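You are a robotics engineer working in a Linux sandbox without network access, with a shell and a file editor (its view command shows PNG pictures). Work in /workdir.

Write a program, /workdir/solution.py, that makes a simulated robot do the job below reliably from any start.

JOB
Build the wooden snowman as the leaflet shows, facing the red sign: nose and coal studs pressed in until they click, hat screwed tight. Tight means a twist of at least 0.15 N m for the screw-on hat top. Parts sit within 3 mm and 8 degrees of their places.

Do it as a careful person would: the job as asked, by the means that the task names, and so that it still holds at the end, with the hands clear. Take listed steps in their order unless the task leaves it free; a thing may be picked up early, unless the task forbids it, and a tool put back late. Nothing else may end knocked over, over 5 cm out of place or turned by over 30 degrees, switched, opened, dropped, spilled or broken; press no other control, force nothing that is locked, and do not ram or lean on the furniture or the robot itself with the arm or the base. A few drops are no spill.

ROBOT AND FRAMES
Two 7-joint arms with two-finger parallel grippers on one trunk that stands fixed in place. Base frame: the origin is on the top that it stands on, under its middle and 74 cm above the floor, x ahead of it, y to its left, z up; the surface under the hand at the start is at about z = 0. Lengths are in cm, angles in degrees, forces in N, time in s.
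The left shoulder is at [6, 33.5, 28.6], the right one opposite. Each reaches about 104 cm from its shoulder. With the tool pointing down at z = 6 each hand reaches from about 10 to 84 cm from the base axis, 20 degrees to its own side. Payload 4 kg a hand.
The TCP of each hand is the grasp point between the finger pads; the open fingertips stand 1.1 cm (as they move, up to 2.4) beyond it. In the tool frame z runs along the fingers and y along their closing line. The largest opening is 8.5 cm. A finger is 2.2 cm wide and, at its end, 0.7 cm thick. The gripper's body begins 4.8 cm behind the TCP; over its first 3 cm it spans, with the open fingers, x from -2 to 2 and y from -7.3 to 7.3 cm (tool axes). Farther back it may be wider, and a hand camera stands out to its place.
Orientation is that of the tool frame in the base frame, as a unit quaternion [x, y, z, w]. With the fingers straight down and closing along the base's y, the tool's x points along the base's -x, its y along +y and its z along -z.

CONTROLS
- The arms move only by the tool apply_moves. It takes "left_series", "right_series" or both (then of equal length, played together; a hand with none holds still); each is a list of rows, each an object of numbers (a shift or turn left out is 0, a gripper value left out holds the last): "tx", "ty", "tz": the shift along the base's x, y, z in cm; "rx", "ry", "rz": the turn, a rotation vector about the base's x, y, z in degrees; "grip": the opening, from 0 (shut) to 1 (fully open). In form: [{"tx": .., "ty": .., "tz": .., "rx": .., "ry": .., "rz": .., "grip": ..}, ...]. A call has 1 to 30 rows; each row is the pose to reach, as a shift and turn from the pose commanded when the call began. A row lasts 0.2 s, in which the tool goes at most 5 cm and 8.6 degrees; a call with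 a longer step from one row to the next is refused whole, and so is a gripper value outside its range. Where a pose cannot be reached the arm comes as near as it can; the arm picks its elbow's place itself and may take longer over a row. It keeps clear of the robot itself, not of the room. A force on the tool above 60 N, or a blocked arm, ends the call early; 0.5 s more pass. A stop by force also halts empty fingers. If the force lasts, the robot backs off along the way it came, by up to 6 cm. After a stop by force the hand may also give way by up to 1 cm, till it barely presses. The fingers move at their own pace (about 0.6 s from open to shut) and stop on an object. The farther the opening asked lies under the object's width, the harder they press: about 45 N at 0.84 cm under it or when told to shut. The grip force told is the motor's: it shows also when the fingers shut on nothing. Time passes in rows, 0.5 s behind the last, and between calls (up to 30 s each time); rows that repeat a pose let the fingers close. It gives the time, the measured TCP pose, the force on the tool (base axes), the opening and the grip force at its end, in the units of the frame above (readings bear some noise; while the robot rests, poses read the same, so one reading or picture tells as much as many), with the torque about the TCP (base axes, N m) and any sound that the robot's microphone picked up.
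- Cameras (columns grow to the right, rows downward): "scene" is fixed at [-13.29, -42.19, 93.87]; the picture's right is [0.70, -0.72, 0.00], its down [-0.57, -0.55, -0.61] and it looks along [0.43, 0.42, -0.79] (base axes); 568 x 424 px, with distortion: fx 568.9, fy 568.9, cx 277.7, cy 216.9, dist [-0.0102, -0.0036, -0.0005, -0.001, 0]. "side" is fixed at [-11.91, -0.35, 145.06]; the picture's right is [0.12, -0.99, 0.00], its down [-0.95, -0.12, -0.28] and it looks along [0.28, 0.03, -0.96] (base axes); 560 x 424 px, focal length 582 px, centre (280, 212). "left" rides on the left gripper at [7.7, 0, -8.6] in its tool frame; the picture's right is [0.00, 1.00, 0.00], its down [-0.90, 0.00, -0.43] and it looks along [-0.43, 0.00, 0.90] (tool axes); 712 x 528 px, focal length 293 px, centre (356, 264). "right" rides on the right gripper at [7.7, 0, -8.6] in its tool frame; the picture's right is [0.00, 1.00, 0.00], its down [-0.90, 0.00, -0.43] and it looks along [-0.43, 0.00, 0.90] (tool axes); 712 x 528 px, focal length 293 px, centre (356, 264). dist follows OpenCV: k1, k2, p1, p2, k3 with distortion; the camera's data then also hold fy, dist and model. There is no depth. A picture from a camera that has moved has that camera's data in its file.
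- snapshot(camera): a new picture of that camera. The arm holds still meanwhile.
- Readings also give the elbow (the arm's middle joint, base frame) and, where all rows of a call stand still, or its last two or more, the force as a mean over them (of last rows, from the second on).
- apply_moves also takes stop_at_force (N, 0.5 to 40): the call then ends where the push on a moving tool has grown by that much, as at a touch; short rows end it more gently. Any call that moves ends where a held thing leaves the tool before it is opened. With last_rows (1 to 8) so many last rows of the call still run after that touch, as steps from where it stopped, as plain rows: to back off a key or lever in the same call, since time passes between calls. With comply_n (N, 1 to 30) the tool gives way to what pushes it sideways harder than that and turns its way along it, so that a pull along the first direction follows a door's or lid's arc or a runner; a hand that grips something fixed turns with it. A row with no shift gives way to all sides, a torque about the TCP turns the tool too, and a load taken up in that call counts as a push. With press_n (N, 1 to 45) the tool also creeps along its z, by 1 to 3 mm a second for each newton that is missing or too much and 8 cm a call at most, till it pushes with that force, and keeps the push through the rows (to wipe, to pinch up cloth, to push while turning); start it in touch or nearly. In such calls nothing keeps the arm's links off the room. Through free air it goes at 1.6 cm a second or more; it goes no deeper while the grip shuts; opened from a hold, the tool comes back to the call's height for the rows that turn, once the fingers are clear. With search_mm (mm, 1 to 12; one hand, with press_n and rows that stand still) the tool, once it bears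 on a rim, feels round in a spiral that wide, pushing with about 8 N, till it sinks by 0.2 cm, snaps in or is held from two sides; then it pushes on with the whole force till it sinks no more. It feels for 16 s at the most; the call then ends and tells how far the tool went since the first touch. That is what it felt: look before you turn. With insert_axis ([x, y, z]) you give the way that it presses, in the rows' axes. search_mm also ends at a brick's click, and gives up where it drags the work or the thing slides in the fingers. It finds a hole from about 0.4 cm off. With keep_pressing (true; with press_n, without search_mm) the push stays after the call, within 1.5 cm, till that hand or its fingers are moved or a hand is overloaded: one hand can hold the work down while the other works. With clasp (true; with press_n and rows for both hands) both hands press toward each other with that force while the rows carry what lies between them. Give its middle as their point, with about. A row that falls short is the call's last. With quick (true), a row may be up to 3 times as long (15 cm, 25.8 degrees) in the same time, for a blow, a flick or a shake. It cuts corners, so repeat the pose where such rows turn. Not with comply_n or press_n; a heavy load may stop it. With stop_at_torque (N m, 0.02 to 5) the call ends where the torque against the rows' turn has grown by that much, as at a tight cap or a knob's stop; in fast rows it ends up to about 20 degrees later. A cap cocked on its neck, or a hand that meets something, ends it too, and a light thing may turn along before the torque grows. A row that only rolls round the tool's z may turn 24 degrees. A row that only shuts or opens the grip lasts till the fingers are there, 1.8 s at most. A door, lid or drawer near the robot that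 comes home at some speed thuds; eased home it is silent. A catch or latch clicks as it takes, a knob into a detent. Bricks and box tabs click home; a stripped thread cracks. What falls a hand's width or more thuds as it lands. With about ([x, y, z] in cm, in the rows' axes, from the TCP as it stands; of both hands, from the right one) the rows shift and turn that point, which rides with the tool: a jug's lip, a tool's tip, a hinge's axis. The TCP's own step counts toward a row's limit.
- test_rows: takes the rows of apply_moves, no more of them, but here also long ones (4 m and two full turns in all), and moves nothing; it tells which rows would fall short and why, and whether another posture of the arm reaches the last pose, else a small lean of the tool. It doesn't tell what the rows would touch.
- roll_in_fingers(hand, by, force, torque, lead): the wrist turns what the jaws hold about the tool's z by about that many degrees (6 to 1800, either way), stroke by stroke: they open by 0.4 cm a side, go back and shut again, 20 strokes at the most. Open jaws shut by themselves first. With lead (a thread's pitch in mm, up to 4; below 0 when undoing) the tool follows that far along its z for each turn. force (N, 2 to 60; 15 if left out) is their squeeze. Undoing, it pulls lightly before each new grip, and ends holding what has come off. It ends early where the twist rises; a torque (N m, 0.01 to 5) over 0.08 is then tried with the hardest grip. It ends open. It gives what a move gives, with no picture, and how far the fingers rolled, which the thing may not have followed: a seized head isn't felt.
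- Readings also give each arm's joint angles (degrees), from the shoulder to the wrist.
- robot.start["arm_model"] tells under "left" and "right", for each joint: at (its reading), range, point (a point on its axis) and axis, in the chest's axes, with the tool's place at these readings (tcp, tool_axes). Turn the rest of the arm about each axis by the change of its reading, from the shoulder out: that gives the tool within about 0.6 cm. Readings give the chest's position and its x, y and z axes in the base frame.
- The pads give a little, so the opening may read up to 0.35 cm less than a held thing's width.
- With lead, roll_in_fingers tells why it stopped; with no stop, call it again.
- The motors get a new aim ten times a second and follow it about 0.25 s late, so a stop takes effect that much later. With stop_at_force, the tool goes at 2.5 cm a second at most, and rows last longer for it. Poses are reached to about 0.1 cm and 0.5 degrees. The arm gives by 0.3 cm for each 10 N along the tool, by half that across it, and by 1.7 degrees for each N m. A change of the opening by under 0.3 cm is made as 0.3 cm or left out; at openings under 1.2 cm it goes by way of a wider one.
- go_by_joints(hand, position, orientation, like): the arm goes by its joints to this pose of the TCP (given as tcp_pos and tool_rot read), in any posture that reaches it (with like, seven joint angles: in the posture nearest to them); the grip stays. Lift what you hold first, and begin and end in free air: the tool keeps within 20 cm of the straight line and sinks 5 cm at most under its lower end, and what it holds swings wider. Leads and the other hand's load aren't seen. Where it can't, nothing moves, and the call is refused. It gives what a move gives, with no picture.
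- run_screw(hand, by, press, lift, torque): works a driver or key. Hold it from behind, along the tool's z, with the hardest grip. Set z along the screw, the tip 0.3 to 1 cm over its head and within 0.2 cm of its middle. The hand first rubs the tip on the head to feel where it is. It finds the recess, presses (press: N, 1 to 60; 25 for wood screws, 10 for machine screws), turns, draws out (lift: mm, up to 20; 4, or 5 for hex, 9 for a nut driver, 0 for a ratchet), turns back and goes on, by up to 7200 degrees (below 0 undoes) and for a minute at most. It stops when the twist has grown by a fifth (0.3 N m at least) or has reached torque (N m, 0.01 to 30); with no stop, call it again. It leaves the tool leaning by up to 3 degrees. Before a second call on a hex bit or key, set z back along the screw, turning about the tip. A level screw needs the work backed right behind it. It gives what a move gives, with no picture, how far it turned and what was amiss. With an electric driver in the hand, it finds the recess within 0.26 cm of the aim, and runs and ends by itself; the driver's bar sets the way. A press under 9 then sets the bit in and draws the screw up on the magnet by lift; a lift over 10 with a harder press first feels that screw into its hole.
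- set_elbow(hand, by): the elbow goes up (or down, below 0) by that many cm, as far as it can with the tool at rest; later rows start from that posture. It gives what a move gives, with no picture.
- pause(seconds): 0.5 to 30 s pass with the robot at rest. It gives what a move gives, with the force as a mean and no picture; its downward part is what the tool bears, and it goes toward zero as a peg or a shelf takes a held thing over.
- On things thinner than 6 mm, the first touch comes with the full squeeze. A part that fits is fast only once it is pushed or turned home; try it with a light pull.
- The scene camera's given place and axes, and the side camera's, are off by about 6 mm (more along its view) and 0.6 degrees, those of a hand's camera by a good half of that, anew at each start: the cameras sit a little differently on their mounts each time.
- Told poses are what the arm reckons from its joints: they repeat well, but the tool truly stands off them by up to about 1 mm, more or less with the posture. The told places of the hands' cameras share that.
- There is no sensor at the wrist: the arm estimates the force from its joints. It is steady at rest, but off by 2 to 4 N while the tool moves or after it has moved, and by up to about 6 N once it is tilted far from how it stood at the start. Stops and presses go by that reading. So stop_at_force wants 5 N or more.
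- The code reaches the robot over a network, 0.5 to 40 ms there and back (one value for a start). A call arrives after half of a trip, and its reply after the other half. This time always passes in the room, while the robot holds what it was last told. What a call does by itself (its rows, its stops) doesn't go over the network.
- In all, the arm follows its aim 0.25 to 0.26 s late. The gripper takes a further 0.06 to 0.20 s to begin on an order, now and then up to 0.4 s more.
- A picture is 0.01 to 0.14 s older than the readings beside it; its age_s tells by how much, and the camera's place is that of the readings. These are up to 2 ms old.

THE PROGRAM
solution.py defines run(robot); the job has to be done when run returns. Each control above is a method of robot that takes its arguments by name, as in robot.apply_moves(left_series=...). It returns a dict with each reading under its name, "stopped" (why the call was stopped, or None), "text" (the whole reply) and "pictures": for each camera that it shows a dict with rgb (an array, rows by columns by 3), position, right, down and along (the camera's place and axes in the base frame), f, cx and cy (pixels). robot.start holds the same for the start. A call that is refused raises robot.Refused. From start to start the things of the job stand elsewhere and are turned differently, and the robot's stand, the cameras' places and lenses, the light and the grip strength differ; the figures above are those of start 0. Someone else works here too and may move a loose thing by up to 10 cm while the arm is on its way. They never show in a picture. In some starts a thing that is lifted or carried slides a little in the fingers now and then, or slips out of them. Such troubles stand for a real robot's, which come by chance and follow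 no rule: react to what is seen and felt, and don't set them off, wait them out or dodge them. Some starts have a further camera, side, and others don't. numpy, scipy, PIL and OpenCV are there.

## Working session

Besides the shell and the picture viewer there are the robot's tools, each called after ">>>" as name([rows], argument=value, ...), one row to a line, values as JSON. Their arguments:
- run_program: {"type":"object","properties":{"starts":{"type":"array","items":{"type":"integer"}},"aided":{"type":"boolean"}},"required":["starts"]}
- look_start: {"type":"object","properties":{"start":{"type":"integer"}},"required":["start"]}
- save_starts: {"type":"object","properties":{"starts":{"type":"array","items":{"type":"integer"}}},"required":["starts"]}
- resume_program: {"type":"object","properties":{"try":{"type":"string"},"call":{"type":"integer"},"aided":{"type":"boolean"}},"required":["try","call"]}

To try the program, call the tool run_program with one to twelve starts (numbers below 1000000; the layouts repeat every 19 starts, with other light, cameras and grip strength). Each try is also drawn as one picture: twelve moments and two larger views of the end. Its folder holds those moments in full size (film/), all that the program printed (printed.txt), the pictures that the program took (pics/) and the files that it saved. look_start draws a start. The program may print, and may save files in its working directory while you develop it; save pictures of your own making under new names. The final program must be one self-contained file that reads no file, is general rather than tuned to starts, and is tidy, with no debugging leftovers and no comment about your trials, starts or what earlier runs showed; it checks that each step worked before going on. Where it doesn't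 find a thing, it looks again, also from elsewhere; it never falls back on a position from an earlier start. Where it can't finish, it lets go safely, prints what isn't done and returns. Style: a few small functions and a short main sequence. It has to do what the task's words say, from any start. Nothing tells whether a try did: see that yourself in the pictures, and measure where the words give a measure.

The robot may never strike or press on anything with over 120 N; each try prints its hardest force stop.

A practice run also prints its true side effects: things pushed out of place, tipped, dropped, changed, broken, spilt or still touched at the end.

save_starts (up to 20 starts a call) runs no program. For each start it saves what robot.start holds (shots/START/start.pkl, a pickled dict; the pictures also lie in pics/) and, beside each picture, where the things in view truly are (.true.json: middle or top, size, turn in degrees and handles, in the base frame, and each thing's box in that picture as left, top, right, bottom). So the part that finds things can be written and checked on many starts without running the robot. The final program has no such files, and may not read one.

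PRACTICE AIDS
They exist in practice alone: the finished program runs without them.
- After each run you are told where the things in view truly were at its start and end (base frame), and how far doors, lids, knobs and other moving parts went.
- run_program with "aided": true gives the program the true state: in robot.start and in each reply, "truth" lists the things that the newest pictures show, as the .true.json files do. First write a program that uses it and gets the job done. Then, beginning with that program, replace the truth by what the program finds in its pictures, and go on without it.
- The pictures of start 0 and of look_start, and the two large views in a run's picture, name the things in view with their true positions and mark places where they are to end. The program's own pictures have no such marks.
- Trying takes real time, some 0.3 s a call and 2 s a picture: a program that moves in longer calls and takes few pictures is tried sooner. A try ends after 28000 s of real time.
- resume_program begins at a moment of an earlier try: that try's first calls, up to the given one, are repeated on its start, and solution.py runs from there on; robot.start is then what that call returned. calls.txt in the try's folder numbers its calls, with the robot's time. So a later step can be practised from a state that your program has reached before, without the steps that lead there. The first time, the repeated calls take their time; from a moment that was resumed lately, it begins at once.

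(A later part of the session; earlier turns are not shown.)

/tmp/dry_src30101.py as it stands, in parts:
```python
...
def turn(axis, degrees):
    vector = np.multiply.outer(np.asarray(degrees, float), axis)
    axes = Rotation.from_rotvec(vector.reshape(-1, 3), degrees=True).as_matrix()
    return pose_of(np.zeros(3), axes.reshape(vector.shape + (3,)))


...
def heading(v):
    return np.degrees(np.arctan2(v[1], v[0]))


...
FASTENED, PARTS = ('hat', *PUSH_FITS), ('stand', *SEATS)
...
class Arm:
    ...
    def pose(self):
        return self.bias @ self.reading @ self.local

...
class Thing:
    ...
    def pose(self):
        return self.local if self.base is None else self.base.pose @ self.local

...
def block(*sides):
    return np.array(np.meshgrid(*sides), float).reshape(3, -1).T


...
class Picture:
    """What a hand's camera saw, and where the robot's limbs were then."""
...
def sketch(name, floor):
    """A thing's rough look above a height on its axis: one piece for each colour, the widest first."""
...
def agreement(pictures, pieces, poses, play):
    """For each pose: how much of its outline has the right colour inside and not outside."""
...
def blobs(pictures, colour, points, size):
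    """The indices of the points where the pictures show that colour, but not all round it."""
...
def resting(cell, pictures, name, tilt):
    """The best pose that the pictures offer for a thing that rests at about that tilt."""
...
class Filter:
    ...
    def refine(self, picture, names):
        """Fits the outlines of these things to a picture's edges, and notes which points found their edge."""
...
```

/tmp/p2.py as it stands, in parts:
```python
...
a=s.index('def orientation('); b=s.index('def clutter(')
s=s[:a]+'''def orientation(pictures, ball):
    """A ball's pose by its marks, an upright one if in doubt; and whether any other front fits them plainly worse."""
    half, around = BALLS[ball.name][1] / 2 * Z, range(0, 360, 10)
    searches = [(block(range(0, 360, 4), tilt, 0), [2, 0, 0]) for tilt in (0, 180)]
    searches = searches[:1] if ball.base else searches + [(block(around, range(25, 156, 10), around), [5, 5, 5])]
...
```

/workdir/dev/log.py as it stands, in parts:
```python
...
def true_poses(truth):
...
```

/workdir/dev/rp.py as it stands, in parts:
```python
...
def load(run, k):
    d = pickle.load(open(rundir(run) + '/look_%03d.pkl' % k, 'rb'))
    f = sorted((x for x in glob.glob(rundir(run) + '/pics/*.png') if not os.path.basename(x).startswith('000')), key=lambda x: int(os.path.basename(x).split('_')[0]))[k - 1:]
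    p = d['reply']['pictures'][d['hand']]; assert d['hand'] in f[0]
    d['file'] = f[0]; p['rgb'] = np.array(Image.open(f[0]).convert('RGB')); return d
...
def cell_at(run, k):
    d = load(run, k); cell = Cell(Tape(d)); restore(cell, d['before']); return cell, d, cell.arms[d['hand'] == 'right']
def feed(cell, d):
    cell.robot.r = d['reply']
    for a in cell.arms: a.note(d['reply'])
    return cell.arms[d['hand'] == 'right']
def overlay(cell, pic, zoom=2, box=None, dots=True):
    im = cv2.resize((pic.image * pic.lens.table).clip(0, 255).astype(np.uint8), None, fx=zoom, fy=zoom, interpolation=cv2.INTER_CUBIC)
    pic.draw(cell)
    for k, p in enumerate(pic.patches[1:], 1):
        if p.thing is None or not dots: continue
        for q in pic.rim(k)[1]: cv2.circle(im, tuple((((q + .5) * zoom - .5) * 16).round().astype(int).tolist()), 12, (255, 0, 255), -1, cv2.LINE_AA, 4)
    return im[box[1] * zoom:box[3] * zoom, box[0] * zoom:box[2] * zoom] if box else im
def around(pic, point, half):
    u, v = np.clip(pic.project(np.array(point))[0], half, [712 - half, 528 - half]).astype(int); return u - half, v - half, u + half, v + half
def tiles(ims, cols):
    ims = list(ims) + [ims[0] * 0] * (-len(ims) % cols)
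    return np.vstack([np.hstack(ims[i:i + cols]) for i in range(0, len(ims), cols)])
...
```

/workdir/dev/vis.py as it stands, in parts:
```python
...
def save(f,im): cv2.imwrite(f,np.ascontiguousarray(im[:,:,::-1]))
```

View /workdir/runs/026_start314/film.png

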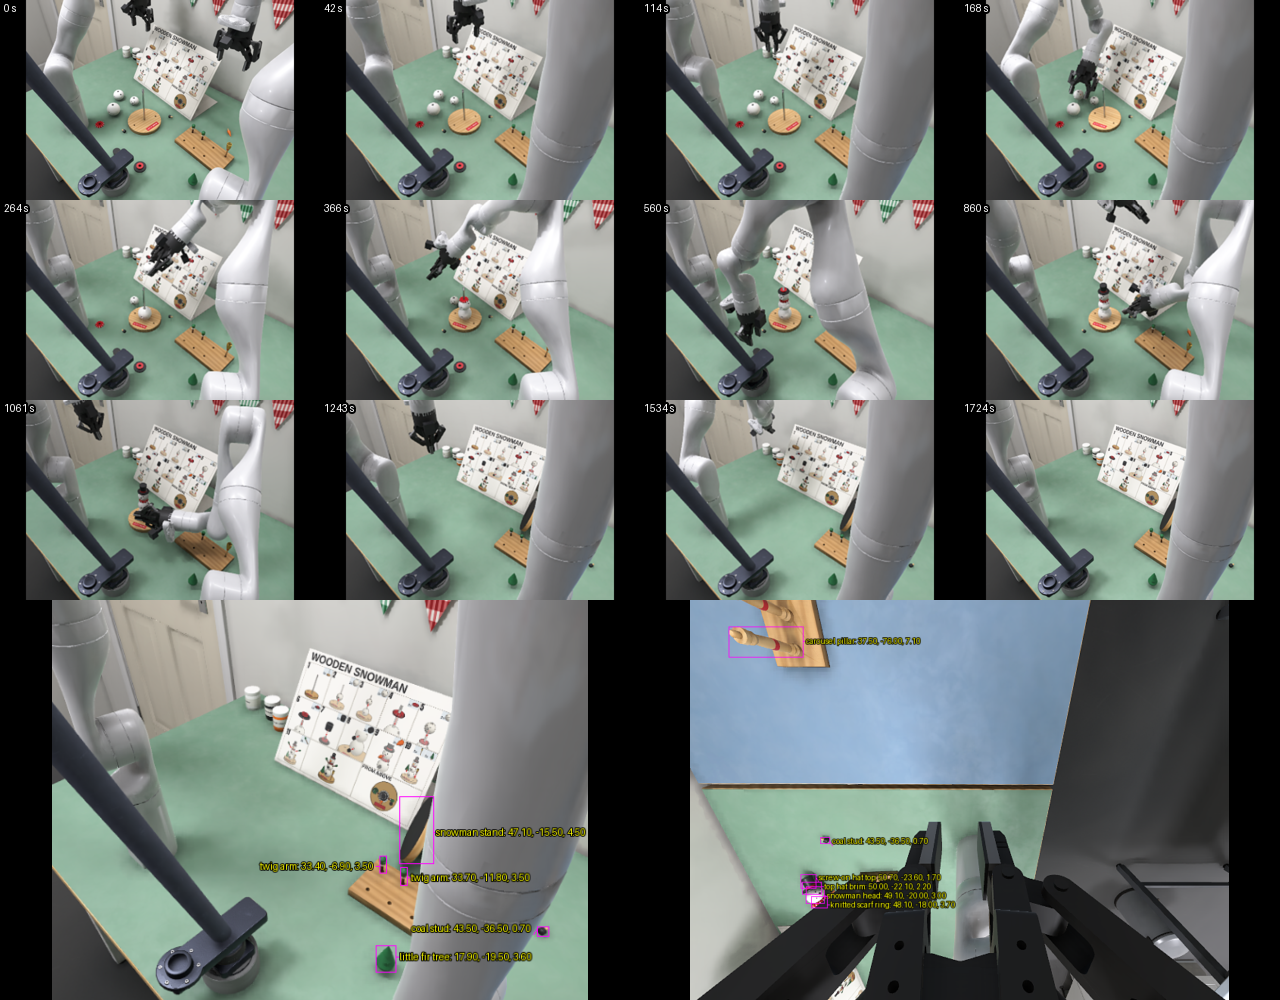

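```bash
cd /workdir; f=runs/026_start314/log.txt; n=$(grep -n 'look 91 left' $f | head -1 | cut -d: -f1); sed -n "$((n+10)),+62p" $f | cut -c1-230; grep '^\[505\]' $f; python dev/rp.py 026:314 /tmp/a.png middle 90 3 3 84 86 88 89 90 91 >/dev/null
```

```text
     see stud1  1 0.01 0.00 17 0.00
   locate hat 0.8 0.8 -1.7
     err stand[2.46 0.9  0.04]-14 big[ 0.07 -0.07  0.  ]-15 middle[0.03 0.08 0.05]-14 head[ 0.03 -0.01  0.05]-5 stud1[-0.18  0.63 -0.  ]0 stud2*[-1.75 -1.17  0.02]-1
!! insert not where it should be: hat
>> put_down stud2
   way to put the stud down right 1.0 z [ 0.02 -0.02 -1.  ] x [-0.95  0.31 -0.03]
[519] 1127s go_by l [30.04 28.12 28.01] F [-0.8 -2.6 -1.2] w 0.0 [-19 -14   0 129 -27  63 -67] dq 0   
[520] 1128s go_by l [30.09 41.53 30.91] F [ 1.3 -2.7 -3.7] w 0.0 [-39 -10   1 118 -18  71 -47] dq 1   
[521] 1130s go_by l [23.04 54.04 34.19] F [-0.8 -2.7 -1.1] w 0.0 [-61  -7   1 107  -9  79 -27] dq 0   
[522] 1132s go_by l [ 9.95 61.99 38.  ] F [ 1.9 -2.4 -0.7] w 0.0 [-82  -3   1  96   0  87  -8] dq 0   
[523] 1133s go_by r [23.46  8.03 13.39] F [-4.5  1.  -1.8] w 1.35 [ 24  54   0 131 -95  74 -84] dq 0   
[524] 1135s go_by r [30.66  3.32 12.92] F [-2.6  0.3 -2.8] w 1.35 [ 21  52   9 122 -83  78 -94] dq 0   
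[525] 1136s go_by r [36.86 -3.95 13.09] F [-3.5  6.8  9. ] w 1.35 [  16   49   17  113  -70   81 -105] dq 1   
[526] 1138s go_by r [ 41.98 -14.64  12.57] F [-2.4  1.1 -2.1] w 1.35 [  12   46   25  104  -56   83 -116] dq 1   
[527] 1139s go_by r [ 45.12 -27.16  14.32] F [-1.7  0.1 -0.7] w 1.35 [   9   44   35   95  -44   87 -127] dq 1   
[528] 1140s go_by r [ 44.1  -29.69  13.05] F [-3.2 -0.3  1.4] w 1.35 [  19   39   44  103  -41   75 -137] dq 1   
[529] 1142s go_by r [ 43.3  -32.7   13.11] F [-1.7  0.4  2. ] w 1.35 [  29   34   52  111  -37   62 -148] dq 1   
[530] 1143s go_by r [ 42.51 -35.83  14.13] F [-1.9 -0.4  0.1] w 1.35 [  40   30   61  118  -34   50 -158] dq 1   
[531] 1144s go_by r [ 42.52 -35.82   6.34] F [-2.9  0.6  0.7] w 1.35 [  31   38   50  123  -47   39 -146] dq 1   
[532] 1147s apply r [ 42.4  -35.87   2.58] F [-3.6 -0.5  0.6] w 1.35 [  27   42   44  125  -55   33 -140] {'stop_at_force': 7}   
[533] 1148s apply r [ 42.41 -35.86   2.59] F [-3.3 -0.4  0.6] w 2.11 [  27   42   44  125  -55   33 -140]    
[534] 1149s apply r [ 42.42 -35.9    6.42] F [-2.2  0.9  2.2] w 2.11 [  31   38   50  123  -47   39 -146]    
   way to look there right 1.04 z [ 0.25  0.07 -0.97] x [-0.93 -0.25 -0.26]
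[535] 1151s go_by r [ 43.81 -36.1   10.25] F [-2.3 -0.6  0.8] w 2.11 [  28   29   47  124  -44   37 -131] dq 1   
[536] 1153s go_by r [ 45.   -36.79  14.59] F [-1.8  1.2 -1.3] w 2.11 [  23   20   43  125  -40   34 -116] dq 1   
[537] look 92 right stud2
     see board  0 0.95 0.03 35 0.14
     see leaflet  0 0.00 0.00 17 0.18
     see stud2 * 1 0.71 0.19 33 0.91
     err stand[-18.94  29.1    4.84]123 board[ 0.77  1.   -0.  ]0 big[ 1.97 -4.27 -6.2 ]125 middle[0.03 0.18 0.25]137 head[-1.97  4.49  6.65]150 brim[-2.87  6.64  9.85]-108 scarf[-1.01  2.52  3.65]-108 broom[0.12 0.79 0.  ]-6 twig
>> search hat
   way to look there left 0.6 z [ 0.18 -0.18 -0.97] x [-0.68  0.68 -0.26]
[538] 1156s go_by r [ 42.64 -45.24  19.61] F [-2.2  0.2 -0.6] w 2.11 [ -4  14  31 118 -30  47 -89] dq 1   
[539] 1158s go_by r [ 35.55 -54.42  25.34] F [-5.1  0.7 -1.2] w 2.11 [-30   8  22 111 -20  60 -61] dq 1   
[540] 1161s go_by r [ 23.89 -60.94  31.46] F [-0.5  0.1  0.2] w 2.11 [-52   2  14 103 -10  74 -35] dq 4   
[541] 1163s go_by r [  9.98 -62.01  38.03] F [-2.4  0.   1.4] w 2.11 [-81  -3   2  96   0  87  -8] dq 1   
[542] 1167s go_by l [31.15 41.09 33.4 ] F [-0.9 -1.6 -1.3] w 0.0 [-54 -14 -20 113 -14  72 -72] dq 0   
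[543] 1171s go_by l [24.97 16.8  25.87] F [ 0.5  0.  -0.3] w 0.0 [ -26  -24  -40  130  -27   58 -135] dq 1   
[544] look 93 left
     refit big 0.00 middle 0.00 head 0.00 brim 0.00 scarf 0.00
     see stand  1 0.00 1.00 192 0.00
     see board  1 0.85 0.11 81 0.33
     see leaflet  1 0.87 0.06 17 0.18
     see big  1 0.00 1.00 31 0.00
     see middle  1 0.00 1.00 28 0.00
     see head  1 0.00 1.00 35 0.00
     see brim  1 0.00 1.00 69 0.00
     see scarf  1 0.00 1.00 22 0.00
     see twig1  1 0.00 0.74 19 0.21
     see stud1  1 0.00 1.00 15 0.00
   locate hat 1.2 1.8
   locate twig1 2.3 2.8
     err board[ 0.77  1.   -0.  ]0 broom[0.12 0.79 0.  ]-6 twig2[ 1.29  0.62 -0.05]-5 twig1[ 1.56 -0.32 -0.81]91
!! search not where it should be: stand, brim, twig1, stud1
>> search stand
   way to look there left 0.74 z [ 0.13 -0.22 -0.97] x [-0.48  0.84 -0.26]
[545] 1174s go_by l [25.35 17.12 25.98] F [-0.8 -3.5 -0.7] w 0.0 [ -20  -20  -35  129  -25   57 -130] dq 1   
[546] 1175s go_by l [25.92 17.47 25.83] F [-1.  -1.2 -2.1] w 0.0 [ -13  -16  -29  129  -22   56 -125] dq 0   
[547] look 94 left
     see board  1 0.85 0.12 48 0.19
     see leaflet  0 0.86 0.06 17 0.18
     err board[ 0.77  1.   -0.  ]0 broom[0.12 0.79 0.  ]-6 twig2[ 1.29  0.62 -0.05]-5 twig1[ 1.56 -0.32 -0.81]91
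   way to look there left 0.6 z [ 0.18  0.18 -0.97] x [-0.68 -0.68 -0.26]
[505] 1101s apply r [25.75 11.05 10.39] F [-6.9 -1.  -3.2] w 1.35 [  28   62    0  126 -102   78  -83] {'press_n': 9, 'search_mm': 3.5} {'the right tool went since the first touch': [0.98, -0.09, 0.44]} stopped in row 3 (right hand): it sank and bears again, or is held from two sides; the com 
```

View /tmp/a.png

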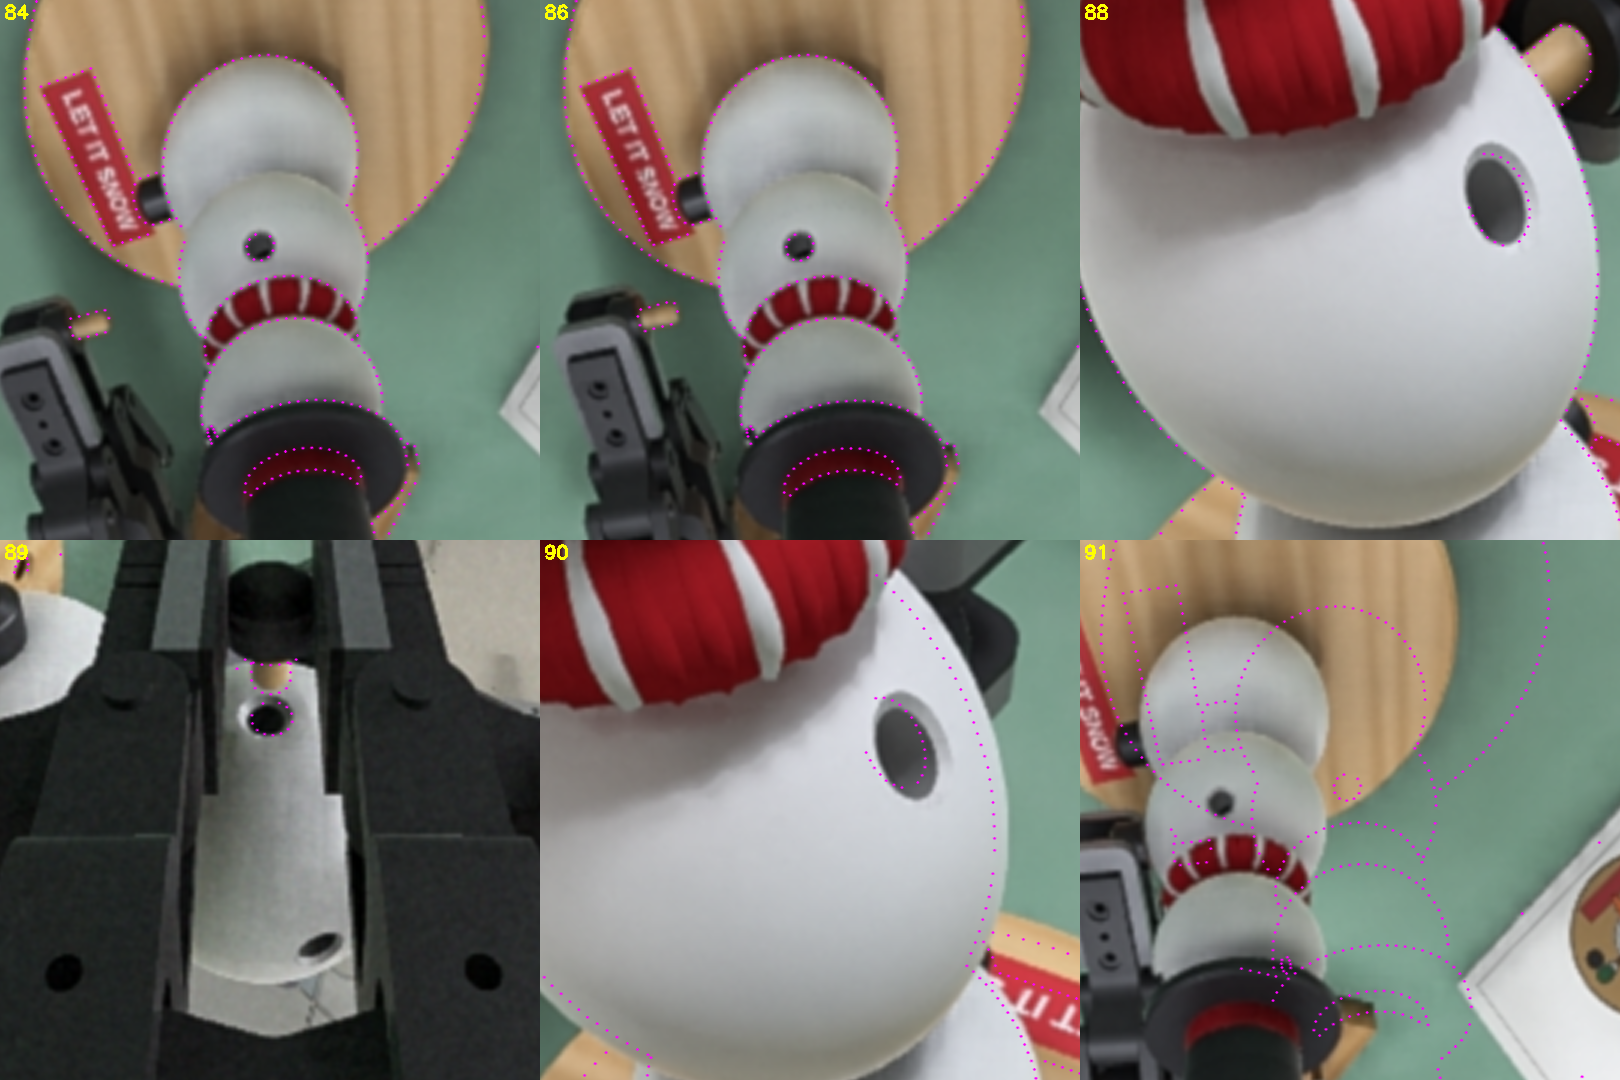

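```bash
cd /workdir; f=runs/026_start312/log.txt; grep -v '^\[[0-9]*\] [0-9]*s' $f | grep -v 'see leaflet' | head -120 | cut -c1-200
```

```text
>> search stand
>> survey
   way to look there left -0.42 z [ 0.  0. -1.] x [-1.  0. -0.]
[7] look 1 left
   way to look there left -0.58 z [-0.18 -0.18 -0.97] x [-0.68 -0.68  0.26]
[10] look 2 left
   way to look there left -0.47 z [ 0.  0. -1.] x [-0.97 -0.26 -0.  ]
[15] look 3 left
   way to look there right -0.52 z [ 0.  0. -1.] x [-1.  0. -0.]
[22] look 4 right
   way to look there right -0.57 z [-0.22  0.13 -0.97] x [-0.84  0.48  0.26]
[25] look 5 right
   way to look there right -0.48 z [ 0. -0. -1.] x [-0.97  0.26 -0.  ]
[28] look 6 right
   locate stand 5.0
   locate board 15.3
   locate leaflet 13.1
   locate big 6.3
   locate middle 6.3
   locate head 6.1
   locate middle 6.4
   locate head 6.4
   locate head 6.5
   locate brim 5.7 0.2 1.0 0.4
   locate scarf 8.1 3.8
   locate hat 3.0 2.1
   locate tree 6.6 3.1 1.9
   locate broom 4.9 1.1
   locate twig1 4.6 -0.2
   locate twig2 4.0 -0.2
   locate nose 5.5 3.8 1.1
   locate stud1 4.8 4.2 1.4
   locate stud2 3.8 3.6 1.2
>> set_up stand
>> set_aside head
   plan head [29.72 26.43  0.  ] [40.   39.    0.05] ('left', 0.87, 'h', 1.85, 'tilt 20', 'cam', 'high') 0.7s
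>> take head
   way to the head left 0.87 z [-0.27 -0.21 -0.94] x [-0.75 -0.57  0.34]
[36] look 7 left head
     see head * 1 0.93 0.02 65 1.00
     err stand[ 0.06  0.04 -0.  ]168 head[-0.1  -0.07 -0.05]-45
>> put_down head
   way to put the head down left 0.97 z [-0.27 -0.21 -0.94] x [-0.75 -0.57  0.34]
   way to look there left 0.74 z [ 0.  0. -1.] x [-1.  0. -0.]
[50] look 8 left head
     see head * 1 0.91 0.02 61 1.00
     err stand[ 0.07  0.04 -0.  ]168 head[-0.15 -0.03 -0.05]-45
>> set_up stand
>> set_aside stand
   plan stand [13.67 10.94  0.  ] [33.   21.    0.05] ('left', 0.87, 'h', 16.5, 'tilt 20', 'cam', 'high') 1.1s
>> take stand
   way to the stand left 0.87 z [-0.34 -0.03 -0.94] x [-0.94 -0.08  0.34]
[54] look 9 left stand
     see stand * 1 0.84 0.00 188 0.69
     err stand[ 0.04  0.05 -0.  ]168
>> put_down stand
   way to put the stand down left 0.95 z [-0.25 -0.23 -0.94] x [-0.69 -0.63  0.34]
   way to look there left 0.94 z [ 0.26  0.   -0.97] x [-0.97  0.   -0.26]
[75] look 10 left stand
     see stand * 1 0.85 0.00 310 0.72
     err stand[-0.07  0.04  0.02]169
>> fetch big
>> face big
   way to look there right -0.06 z [ 0.68 -0.18 -0.71] x [-0.68  0.18 -0.71]
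[87] look 11 right big
     see big * 1 0.77 0.17 123 0.85
     err stand[-0.09  0.03  0.02]169 big[-0.05  0.02 -0.  ]-45
   orient big 0.67 0.38 [0.43 0.01 0.  ]
   plan big [19.7  25.67  0.  ] [32.79 20.91  1.97] ('left', 0.82, 'h', 2.7, 'tilt 42', 'cam', 'low') 0.6s
>> take big
   way to the big left 0.82 z [-0.32  0.59 -0.74] x [ 0.36 -0.65 -0.67]
   tree search
[100] look 12 left big
     refit stand 0.30
     see stand  0 0.83 0.00 217 0.29
     see big * 1 0.78 0.09 87 0.98
     err stand[-0.06  0.02  0.02]170 big[ 0.03  0.07 -0.  ]-1
>> insert big
   way to the place of the big left 0.87 z [-0.07  0.66 -0.75] x [ 0.07 -0.75 -0.66]
   way to look there right -1.61 z [ 0.43  0.75 -0.5 ] x [0.25 0.43 0.87]
   tree search
[121] look 13 right stand
     see stand * 1 0.84 0.00 215 0.70
     err stand[-0.05 -0.05  0.02]170 big*[ 0.09 -0.02 -0.07]-0
[122] look 14 left
     err stand[-0.03  0.    0.02]170 big*[-0.01 -0.04 -0.03]-0
[124] look 15 right stand
     see stand * 1 0.85 0.00 205 0.72
     err stand[-0.04 -0.01  0.02]170 big*[-0.06 -0.06 -0.02]-1
[125] look 16 left
     err stand[-0.04 -0.01  0.02]170 big*[-0.08 -0.04 -0.03]-1
[127] look 17 right stand
     see stand * 1 0.85 0.00 201 0.72
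     err stand[-0.04 -0.01  0.02]170 big*[-0.07 -0.04 -0.1 ]-1
[128] look 18 left
     err stand[-0.04 -0.01  0.02]170 big*[-0.05 -0.05 -0.09]-1
[132] look 19 right
     err stand[-0.1  -0.04  0.02]169 big*[ 0.1   0.04 -0.07]-0
   offset [-0.13 -0.02  0.03] 0.3
[135] look 20 right big
     see big * 1 0.97 0.00 36 1.00
     err stand[-0.11 -0.02  0.02]169 big[-0.   -0.02  0.  ]-1
>> face big
   way to look there right 0.69 z [ 0.68  0.18 -0.71] x [-0.68 -0.18 -0.71]
[144] look 21 right big
     see big * 1 0.86 0.00 74 0.96
     err stand[-0.16 -0.02  0.02]168 big[ 0.   -0.02  0.  ]-1
   orient big 0.63 0.15 [0.4 0.  0. ]
>> fetch middle
>> face middle
   way to look there left -0.16 z [-0.   -0.71 -0.71] x [-0.   -0.71  0.71]
[155] look 22 left middle
     see middle * 1 0.89 0.06 97 0.96
     err stand[-0.14 -0.    0.02]169 middle[-0.03 -0.03 -0.05]-10
   orient middle 1.08 0.92 [0.04 0.31 0.   0.   0.43]
   plan middle [21.66 34.67  0.  ] [32.76 20.89  7.37] ('left', 0.97, 'h', 2.25, 'tilt 42', 'cam', 'low') 0.6s
>> take middle
   way to the middle left 0.97 z [-0.23 -0.63 -0.74] x [ 0.26  0.7  -0.67]
[159] look 23 left middle
     see middle * 1 0.77 0.17 89 0.99
```

```bash
cd /workdir; f=runs/026_start315/log.txt; grep -v '^\[[0-9]*\] [0-9]*s' $f | grep -v 'see leaflet' | tail -50 | cut -c1-200; grep '^>>' $f | tr '\n' ' ' | sed 's/>> //g'
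```

```text
   plan stud1 [ 37.4  -35.27   1.1 ] [23.92 13.37  4.51] None 0.1s
   plan stud1 [ 25.81 -29.28   1.1 ] [23.92 13.37  4.51] None 0.1s
   plan stud1 [ 29.59 -19.67   1.1 ] [23.92 13.37  4.51] None 0.2s
   plan stud1 [41.3  19.45  1.6 ] [23.92 13.37  4.51] None 0.1s
   plan stud1 [33.31 41.19  1.6 ] [23.92 13.37  4.51] None 0.1s
   plan stud1 [39.32 32.2   1.6 ] [23.92 13.37  4.51] None 0.1s
   plan stud1 [22.94 -5.31  0.6 ] [ 24.97 -11.3    0.75] ('left', 0.9, 'h', 1.5, 'tilt 60', 'cam', 'high') 0.2s
>> take stud1
   way to the stud left 0.9 z [-0.48  0.16 -0.87] x [ 0.82 -0.27 -0.5 ]
[590] look 93 left stud1
     refit tree 0.33
     see tree  1 0.96 0.01 98 0.36
     see stud1 * 1 0.68 0.20 27 1.00
     err stud1[-0.03 -0.03 -0.08]-1
>> put_down stud1
   way to put the stud down left 1.18 z [ 0.1  -0.5  -0.86] x [ 0.07  0.87 -0.49]
   way to look there left 1.07 z [-0.22 -0.13 -0.97] x [-0.84 -0.48  0.26]
[612] look 94 left stud1
     see stud1 * 1 0.72 0.18 30 0.90
     err stud1[ 0.12 -0.08 -0.02]-0
>> fetch stud1
   plan stud1 [ 24.92 -11.18   0.68] [23.92 13.36  4.51] None 0.2s
   plan stud1 [18.31 -2.54  0.76] [23.92 13.36  4.51] None 0.2s
>> set_aside stud1
   plan stud1 [16.87 -0.87  0.75] [23.92 13.36  4.51] None 0.2s
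   plan stud1 [20.04 -5.05  0.75] [23.92 13.36  4.51] None 0.2s
   plan stud1 [27.29 -2.76  0.75] [23.92 13.36  4.51] None 0.2s
   plan stud1 [18.25 -8.17  0.75] [23.92 13.36  4.51] None 0.2s
   plan stud1 [ 33.54 -35.25   0.75] [23.92 13.36  4.51] None 0.1s
   plan stud1 [15.45 -3.77  0.75] [23.92 13.36  4.51] None 0.2s
   plan stud1 [ 32.95 -34.78   1.1 ] [23.92 13.36  4.51] None 0.2s
   plan stud1 [42.85  6.71  1.1 ] [23.92 13.36  4.51] None 0.2s
   plan stud1 [40.15 27.7   1.1 ] [23.92 13.36  4.51] None 0.2s
   plan stud1 [33.13 38.13  1.6 ] [23.92 13.36  4.51] None 0.1s
   plan stud1 [31.19 -2.29  1.6 ] [23.92 13.36  4.51] None 0.2s
   plan stud1 [44.19  7.97  1.6 ] [23.92 13.36  4.51] None 0.2s
   plan stud1 [18.31 -2.54  0.76] [16.87 -0.87  0.75] ('left', 0.85, 'h', 2.3, 'tilt 90', 'cam', 'low') 0.2s
>> take stud1
   way to the stud left 0.85 z [ 0.  0. -1.] x [0.99 0.13 0.  ]
[616] look 95 left stud1
     see stud1 * 1 0.72 0.18 35 0.91
     err stud1[0.06 0.03 0.01]1
>> put_down stud1
   way to put the stud down left 0.79 z [ 0. -0. -1.] x [ 0.38  0.93 -0.  ]
   way to look there left 1.04 z [ 0.25 -0.07 -0.97] x [-0.93  0.25 -0.26]
[631] look 96 left stud1
     see stud1 * 1 0.67 0.17 31 0.94
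     err stud1[ 0.13  0.01 -0.01]2
>> clear_away
cpu 125.692997425 real 2229.681587934494
search stand survey search stud2 set_up stand set_aside stand take stand put_down stand fetch big face big take big insert big face big fetch middle face middle take middle insert middle face middle fetch scarf take scarf insert scarf fetch head face head take head insert head face head fetch brim take brim insert brim face big face head fetch hat take hat insert hat hold_stand screw_tight hat hold_stand fetch stud1 set_aside stud1 take stud1 put_down stud1 fetch stud1 set_aside stud1 take stud1 put_down stud1 fetch stud1 set_aside stud1 take stud1 put_down stud1 fetch stud1 set_aside stud1 take stud1 put_down stud1 fetch stud1 set_aside stud1 take stud1 put_down stud1 fetch stud1 set_aside stud1 take stud1 put_down stud1 fetch stud1 set_aside stud1 take stud1 put_down stud1 fetch stud1 set_aside stud1 take stud1 put_down stud1 fetch stud1 set_aside stud1 take stud1 put_down stud1 fetch stud1 set_aside stud1 take stud1 put_down stud1 clear_away 
```

```bash
cd /workdir; cat > dev/t23.py <<'EOF'
from rp import *
run=sys.argv[1]; at=np.array(eval(sys.argv[2])); half=int(sys.argv[3]); ims=[]
for k in map(int,sys.argv[4:]):
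    cell,d,arm=cell_at(run,k); pic=Picture(cell,arm,cell.eyes.lenses[arm]); cell.eyes.refine(pic,('board',*PARTS))
    im=overlay(cell,pic,max(1,200//half),around(pic,at,half)).copy(); cv2.putText(im,str(k),(4,18),0,.6,(255,255,0),2); ims.append(im)
vis.save('/tmp/a.png',tiles(ims,3 if len(ims)<7 else 4))
EOF
cd dev; python t23.py 026:312 "[13.6,10.9,1]" 100 1 2 3 4 5 6 7 9 >/dev/null
```

```text
(no output)
```

View /tmp/a.png

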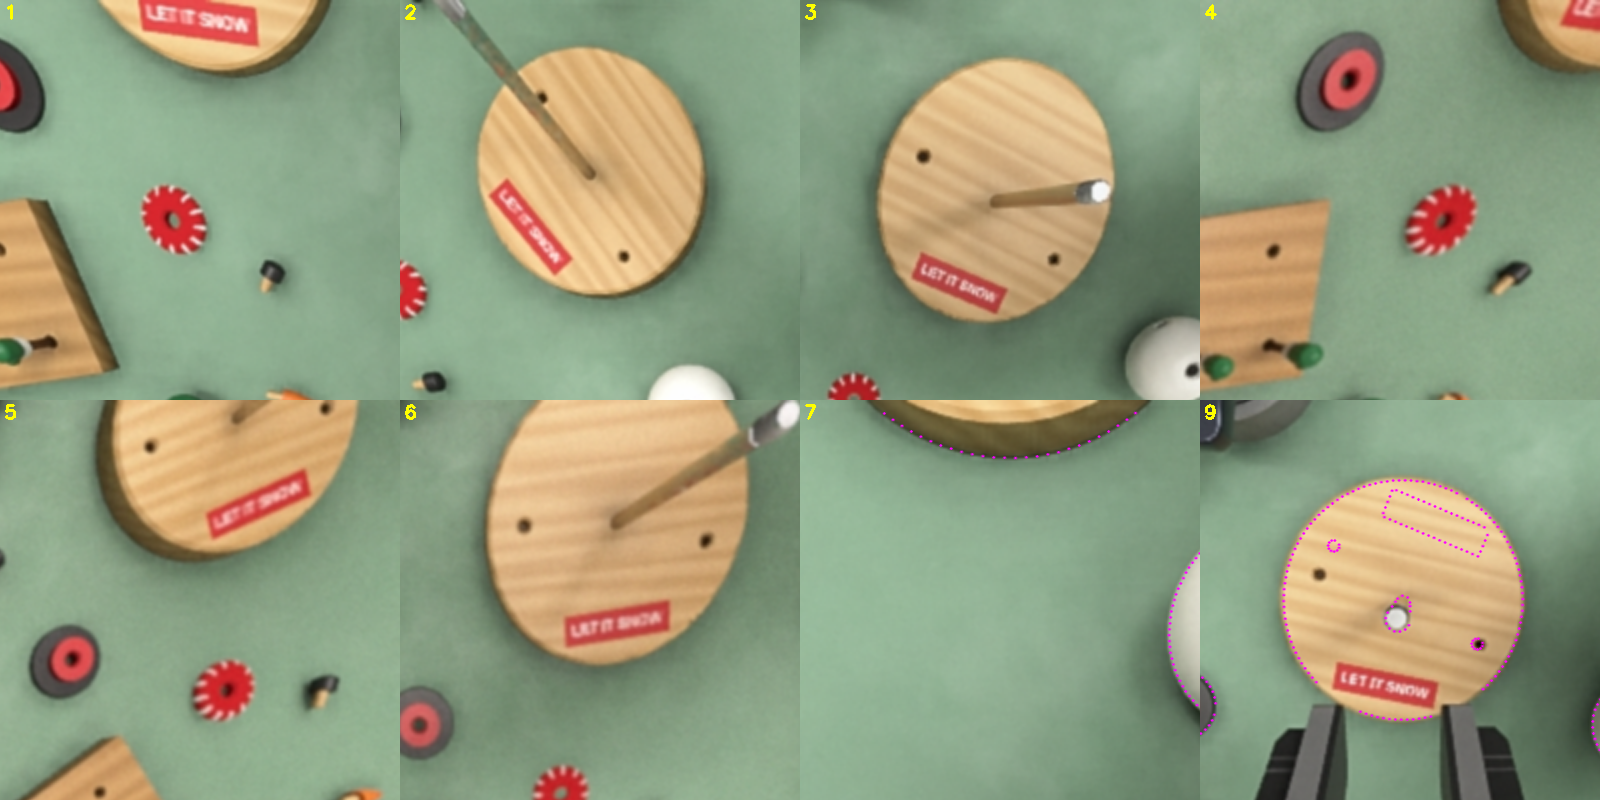

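```bash
cd /workdir; for d in runs/026_*; do echo $d $(grep 'locate stand' $d/log.txt | head -3 | tr '\n' ' '); done; cat dev/t8.py; cat > dev/t24.py <<'EOF'
from rp import *
run=sys.argv[1]; cell,d,arm=cell_at(run,1); pics=[]
for k in range(1,7):
    d=load(run,k); arm=feed(cell,d); pics.append(Picture(cell,arm,cell.eyes.lenses[arm]))
T=[T for k in range(1,7) for n,T,t in true_poses(load(run,k)['reply']['truth']) if n=='stand'][0]
pieces=sketch('stand',0); print([p.colour for p in pieces])
poses=T@turn(Z,np.arange(0,360,30))
for play in (.45,.2,.05):
    print(play,agreement(pics,pieces,poses,play)); print('  wood',agreement(pics,pieces[:1],poses[:1],play),'red',agreement(pics,pieces[1:],poses,play))
f=resting(cell,pics,'stand',0); print(f.merit,f.pose[:3,3],heading(f.pose[:,0]),T[:3,3],heading(T[:,0]))
ims=[]
for pic in pics[1:3]+pics[5:]:
    b=around(pic,T[:3,3],100)
    for im in ((pic.image*pic.lens.table).clip(0,255).astype(np.uint8),np.dstack([pic.like['red'],pic.like['table'],pic.like['wood']])): ims.append(cv2.resize(im[b[1]:b[3],b[0]:b[2]],None,fx=2,fy=2))
vis.save('/tmp/a.png',tiles(ims,4))
EOF
cd dev; python t24.py 026:312; python t24.py 026:319;  python t24.py 026:312 >/dev/null
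```

```text
runs/026_start312 locate stand 5.0
runs/026_start313 locate stand 8.1
runs/026_start314 locate stand 12.3 locate stand 2.9
runs/026_start315 locate stand 10.4
runs/026_start316 locate stand 6.1
runs/026_start317 locate stand 6.5
runs/026_start318 locate stand 6.8
runs/026_start319 locate stand 0.5 locate stand 10.0
runs/026_start320 locate stand 10.9
runs/026_start321 locate stand 9.0
runs/026_start322 locate stand 8.5
runs/026_start323 locate stand 7.8 locate stand 8.4
from rp import *
for run in sys.argv[1:]:
    cell,d,arm=cell_at(run,1)
    for k in range(1,7):
        d=load(run,k); cell.eyes.look(feed(cell,d))
    log=lambda *a: print(*a[1:],end=' | ')
    import rp; rp.log=log
    cell.eyes.find(6); print(); print({n:(round(float(norm(e[0])),2),round(float(e[1]))) for n,e in errors(cell,d['reply']['truth']).items()}, cell.eyes.lost)
    for n in ('stud1','nose','hat','twig1','scarf','brim'): print(locate(cell,cell.eyes.pictures[-6:],n,False).pose[:3,3])
    print()
['wood', 'red']
0.45 [11.47  9.03  7.3   7.84  8.13  8.27  8.36  8.    7.73  7.35  7.26  9.21]
  wood [10.9] red [ 5.65  1.08 -2.6  -2.49 -2.4  -2.33 -2.28 -2.38 -2.59 -2.71 -2.73  1.14]
0.2 [8.39 6.91 5.45 5.62 6.13 6.12 5.99 6.11 5.5  5.3  5.46 6.52]
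  wood [8.04] red [ 3.92  0.45 -2.6  -2.54 -2.4  -2.33 -2.29 -2.38 -2.6  -2.71 -2.73  0.37]
0.05 [5.46 3.98 2.83 3.42 3.55 3.28 4.07 3.75 2.97 3.1  3.21 3.66]
  wood [5.66] red [ 1.79 -0.33 -2.56 -2.56 -2.4  -2.34 -2.28 -2.39 -2.62 -2.71 -2.7  -0.37]
5.041261194234116 [13.92 10.69  0.  ] 170.5417787932246 [13.6 10.9  0. ] -6.000000000000001
['wood', 'red']
0.45 [6.85 3.94 3.18 2.69 2.39 2.96 2.85 2.69 3.03 2.84 2.26 4.62]
  wood [4.96] red [ 6.01 -0.17 -2.75 -3.06 -3.03 -3.   -2.98 -3.   -3.03 -3.08 -3.09  0.54]
0.2 [6.86 3.97 3.04 2.78 2.7  2.92 2.94 2.93 3.07 2.92 3.02 3.64]
  wood [5.38] red [ 5.31 -1.13 -2.61 -3.06 -3.03 -3.   -2.98 -2.99 -3.04 -3.08 -2.99 -0.97]
0.05 [5.9  3.66 3.21 3.28 3.23 3.34 3.47 3.37 3.17 3.23 3.13 3.65]
  wood [5.53] red [ 2.88 -1.99 -2.65 -3.06 -3.03 -3.   -2.98 -2.99 -3.03 -3.08 -3.04 -1.84]
0.5475489338771661 [ 41.21 -27.61   0.  ] 14.710466279253199 [34.2 -4.1  0. ] -179.0
```

View /tmp/a.png

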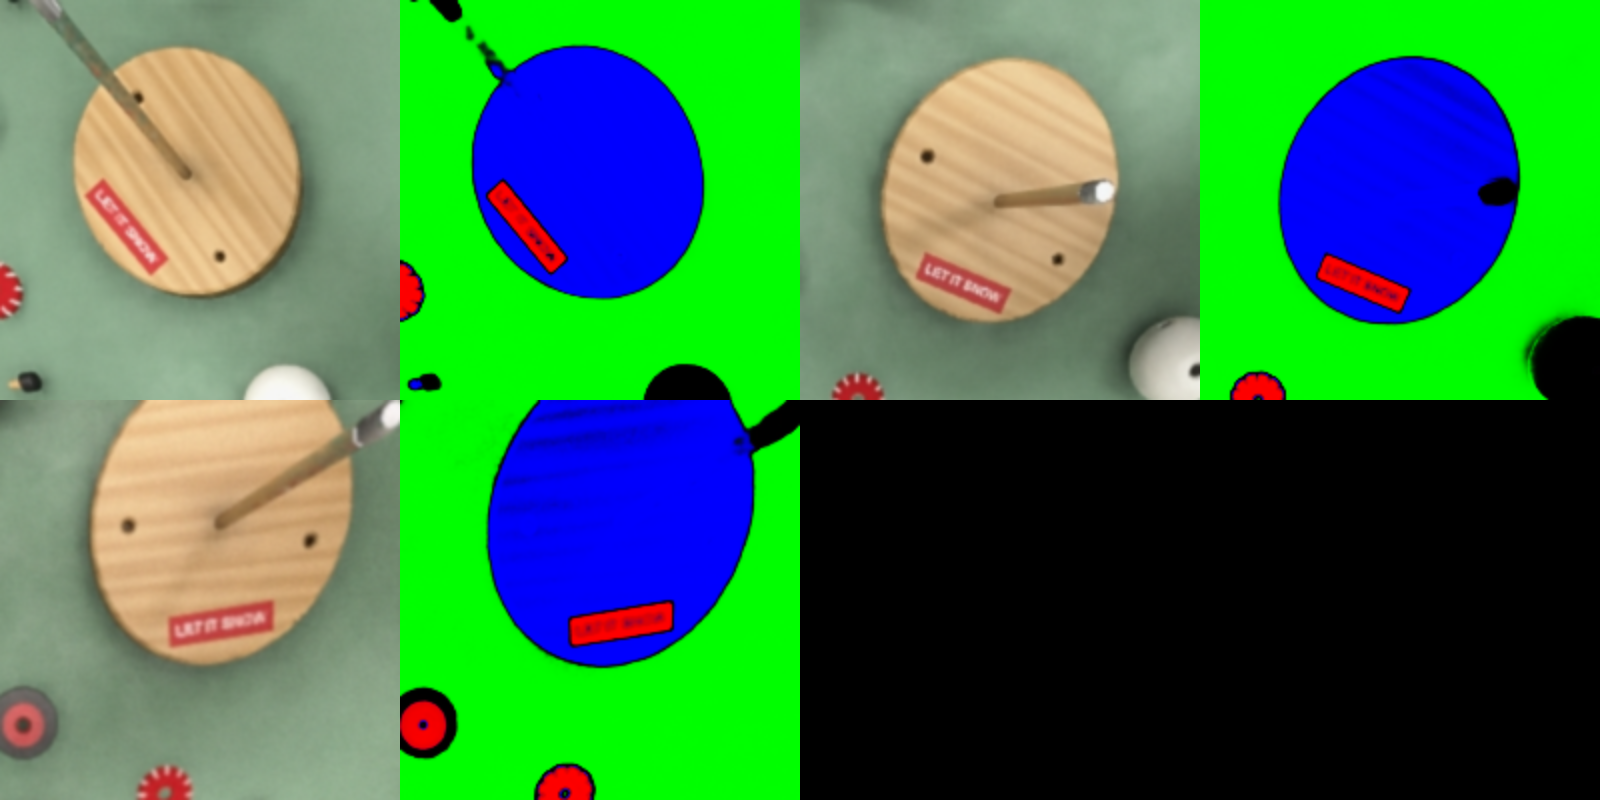

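```bash
cd /workdir/dev; cat >> t24.py <<'EOF'
colour,points,_=pieces[0]; size=np.ptp(points[:,0]); places=block(np.arange(-3,70,3),np.arange(-62,62,3),0)
b=places[blobs(pics,colour,places+[0,0,.9],size)]; print(len(b),b[:12,:2].tolist(), norm(b-T[:3,3],axis=1).min())
EOF
python t24.py 026:319
```

```text
['wood', 'red']
0.45 [6.85 3.94 3.18 2.69 2.39 2.96 2.85 2.69 3.03 2.84 2.26 4.62]
  wood [4.96] red [ 6.01 -0.17 -2.75 -3.06 -3.03 -3.   -2.98 -3.   -3.03 -3.08 -3.09  0.54]
0.2 [6.86 3.97 3.04 2.78 2.7  2.92 2.94 2.93 3.07 2.92 3.02 3.64]
  wood [5.38] red [ 5.31 -1.13 -2.61 -3.06 -3.03 -3.   -2.98 -2.99 -3.04 -3.08 -2.99 -0.97]
0.05 [5.9  3.66 3.21 3.28 3.23 3.34 3.47 3.37 3.17 3.23 3.13 3.65]
  wood [5.53] red [ 2.88 -1.99 -2.65 -3.06 -3.03 -3.   -2.98 -2.99 -3.03 -3.08 -3.04 -1.84]
0.5475489338771661 [ 41.21 -27.61   0.  ] 14.710466279253199 [34.2 -4.1  0. ] -179.0
49 [[39.0, -38.0], [39.0, -32.0], [42.0, -32.0], [39.0, -35.0], [39.0, -41.0], [36.0, -5.0], [36.0, -32.0], [39.0, -23.0], [36.0, -23.0], [36.0, -26.0], [42.0, -41.0], [36.0, -29.0]] 1.5000000000000024
```

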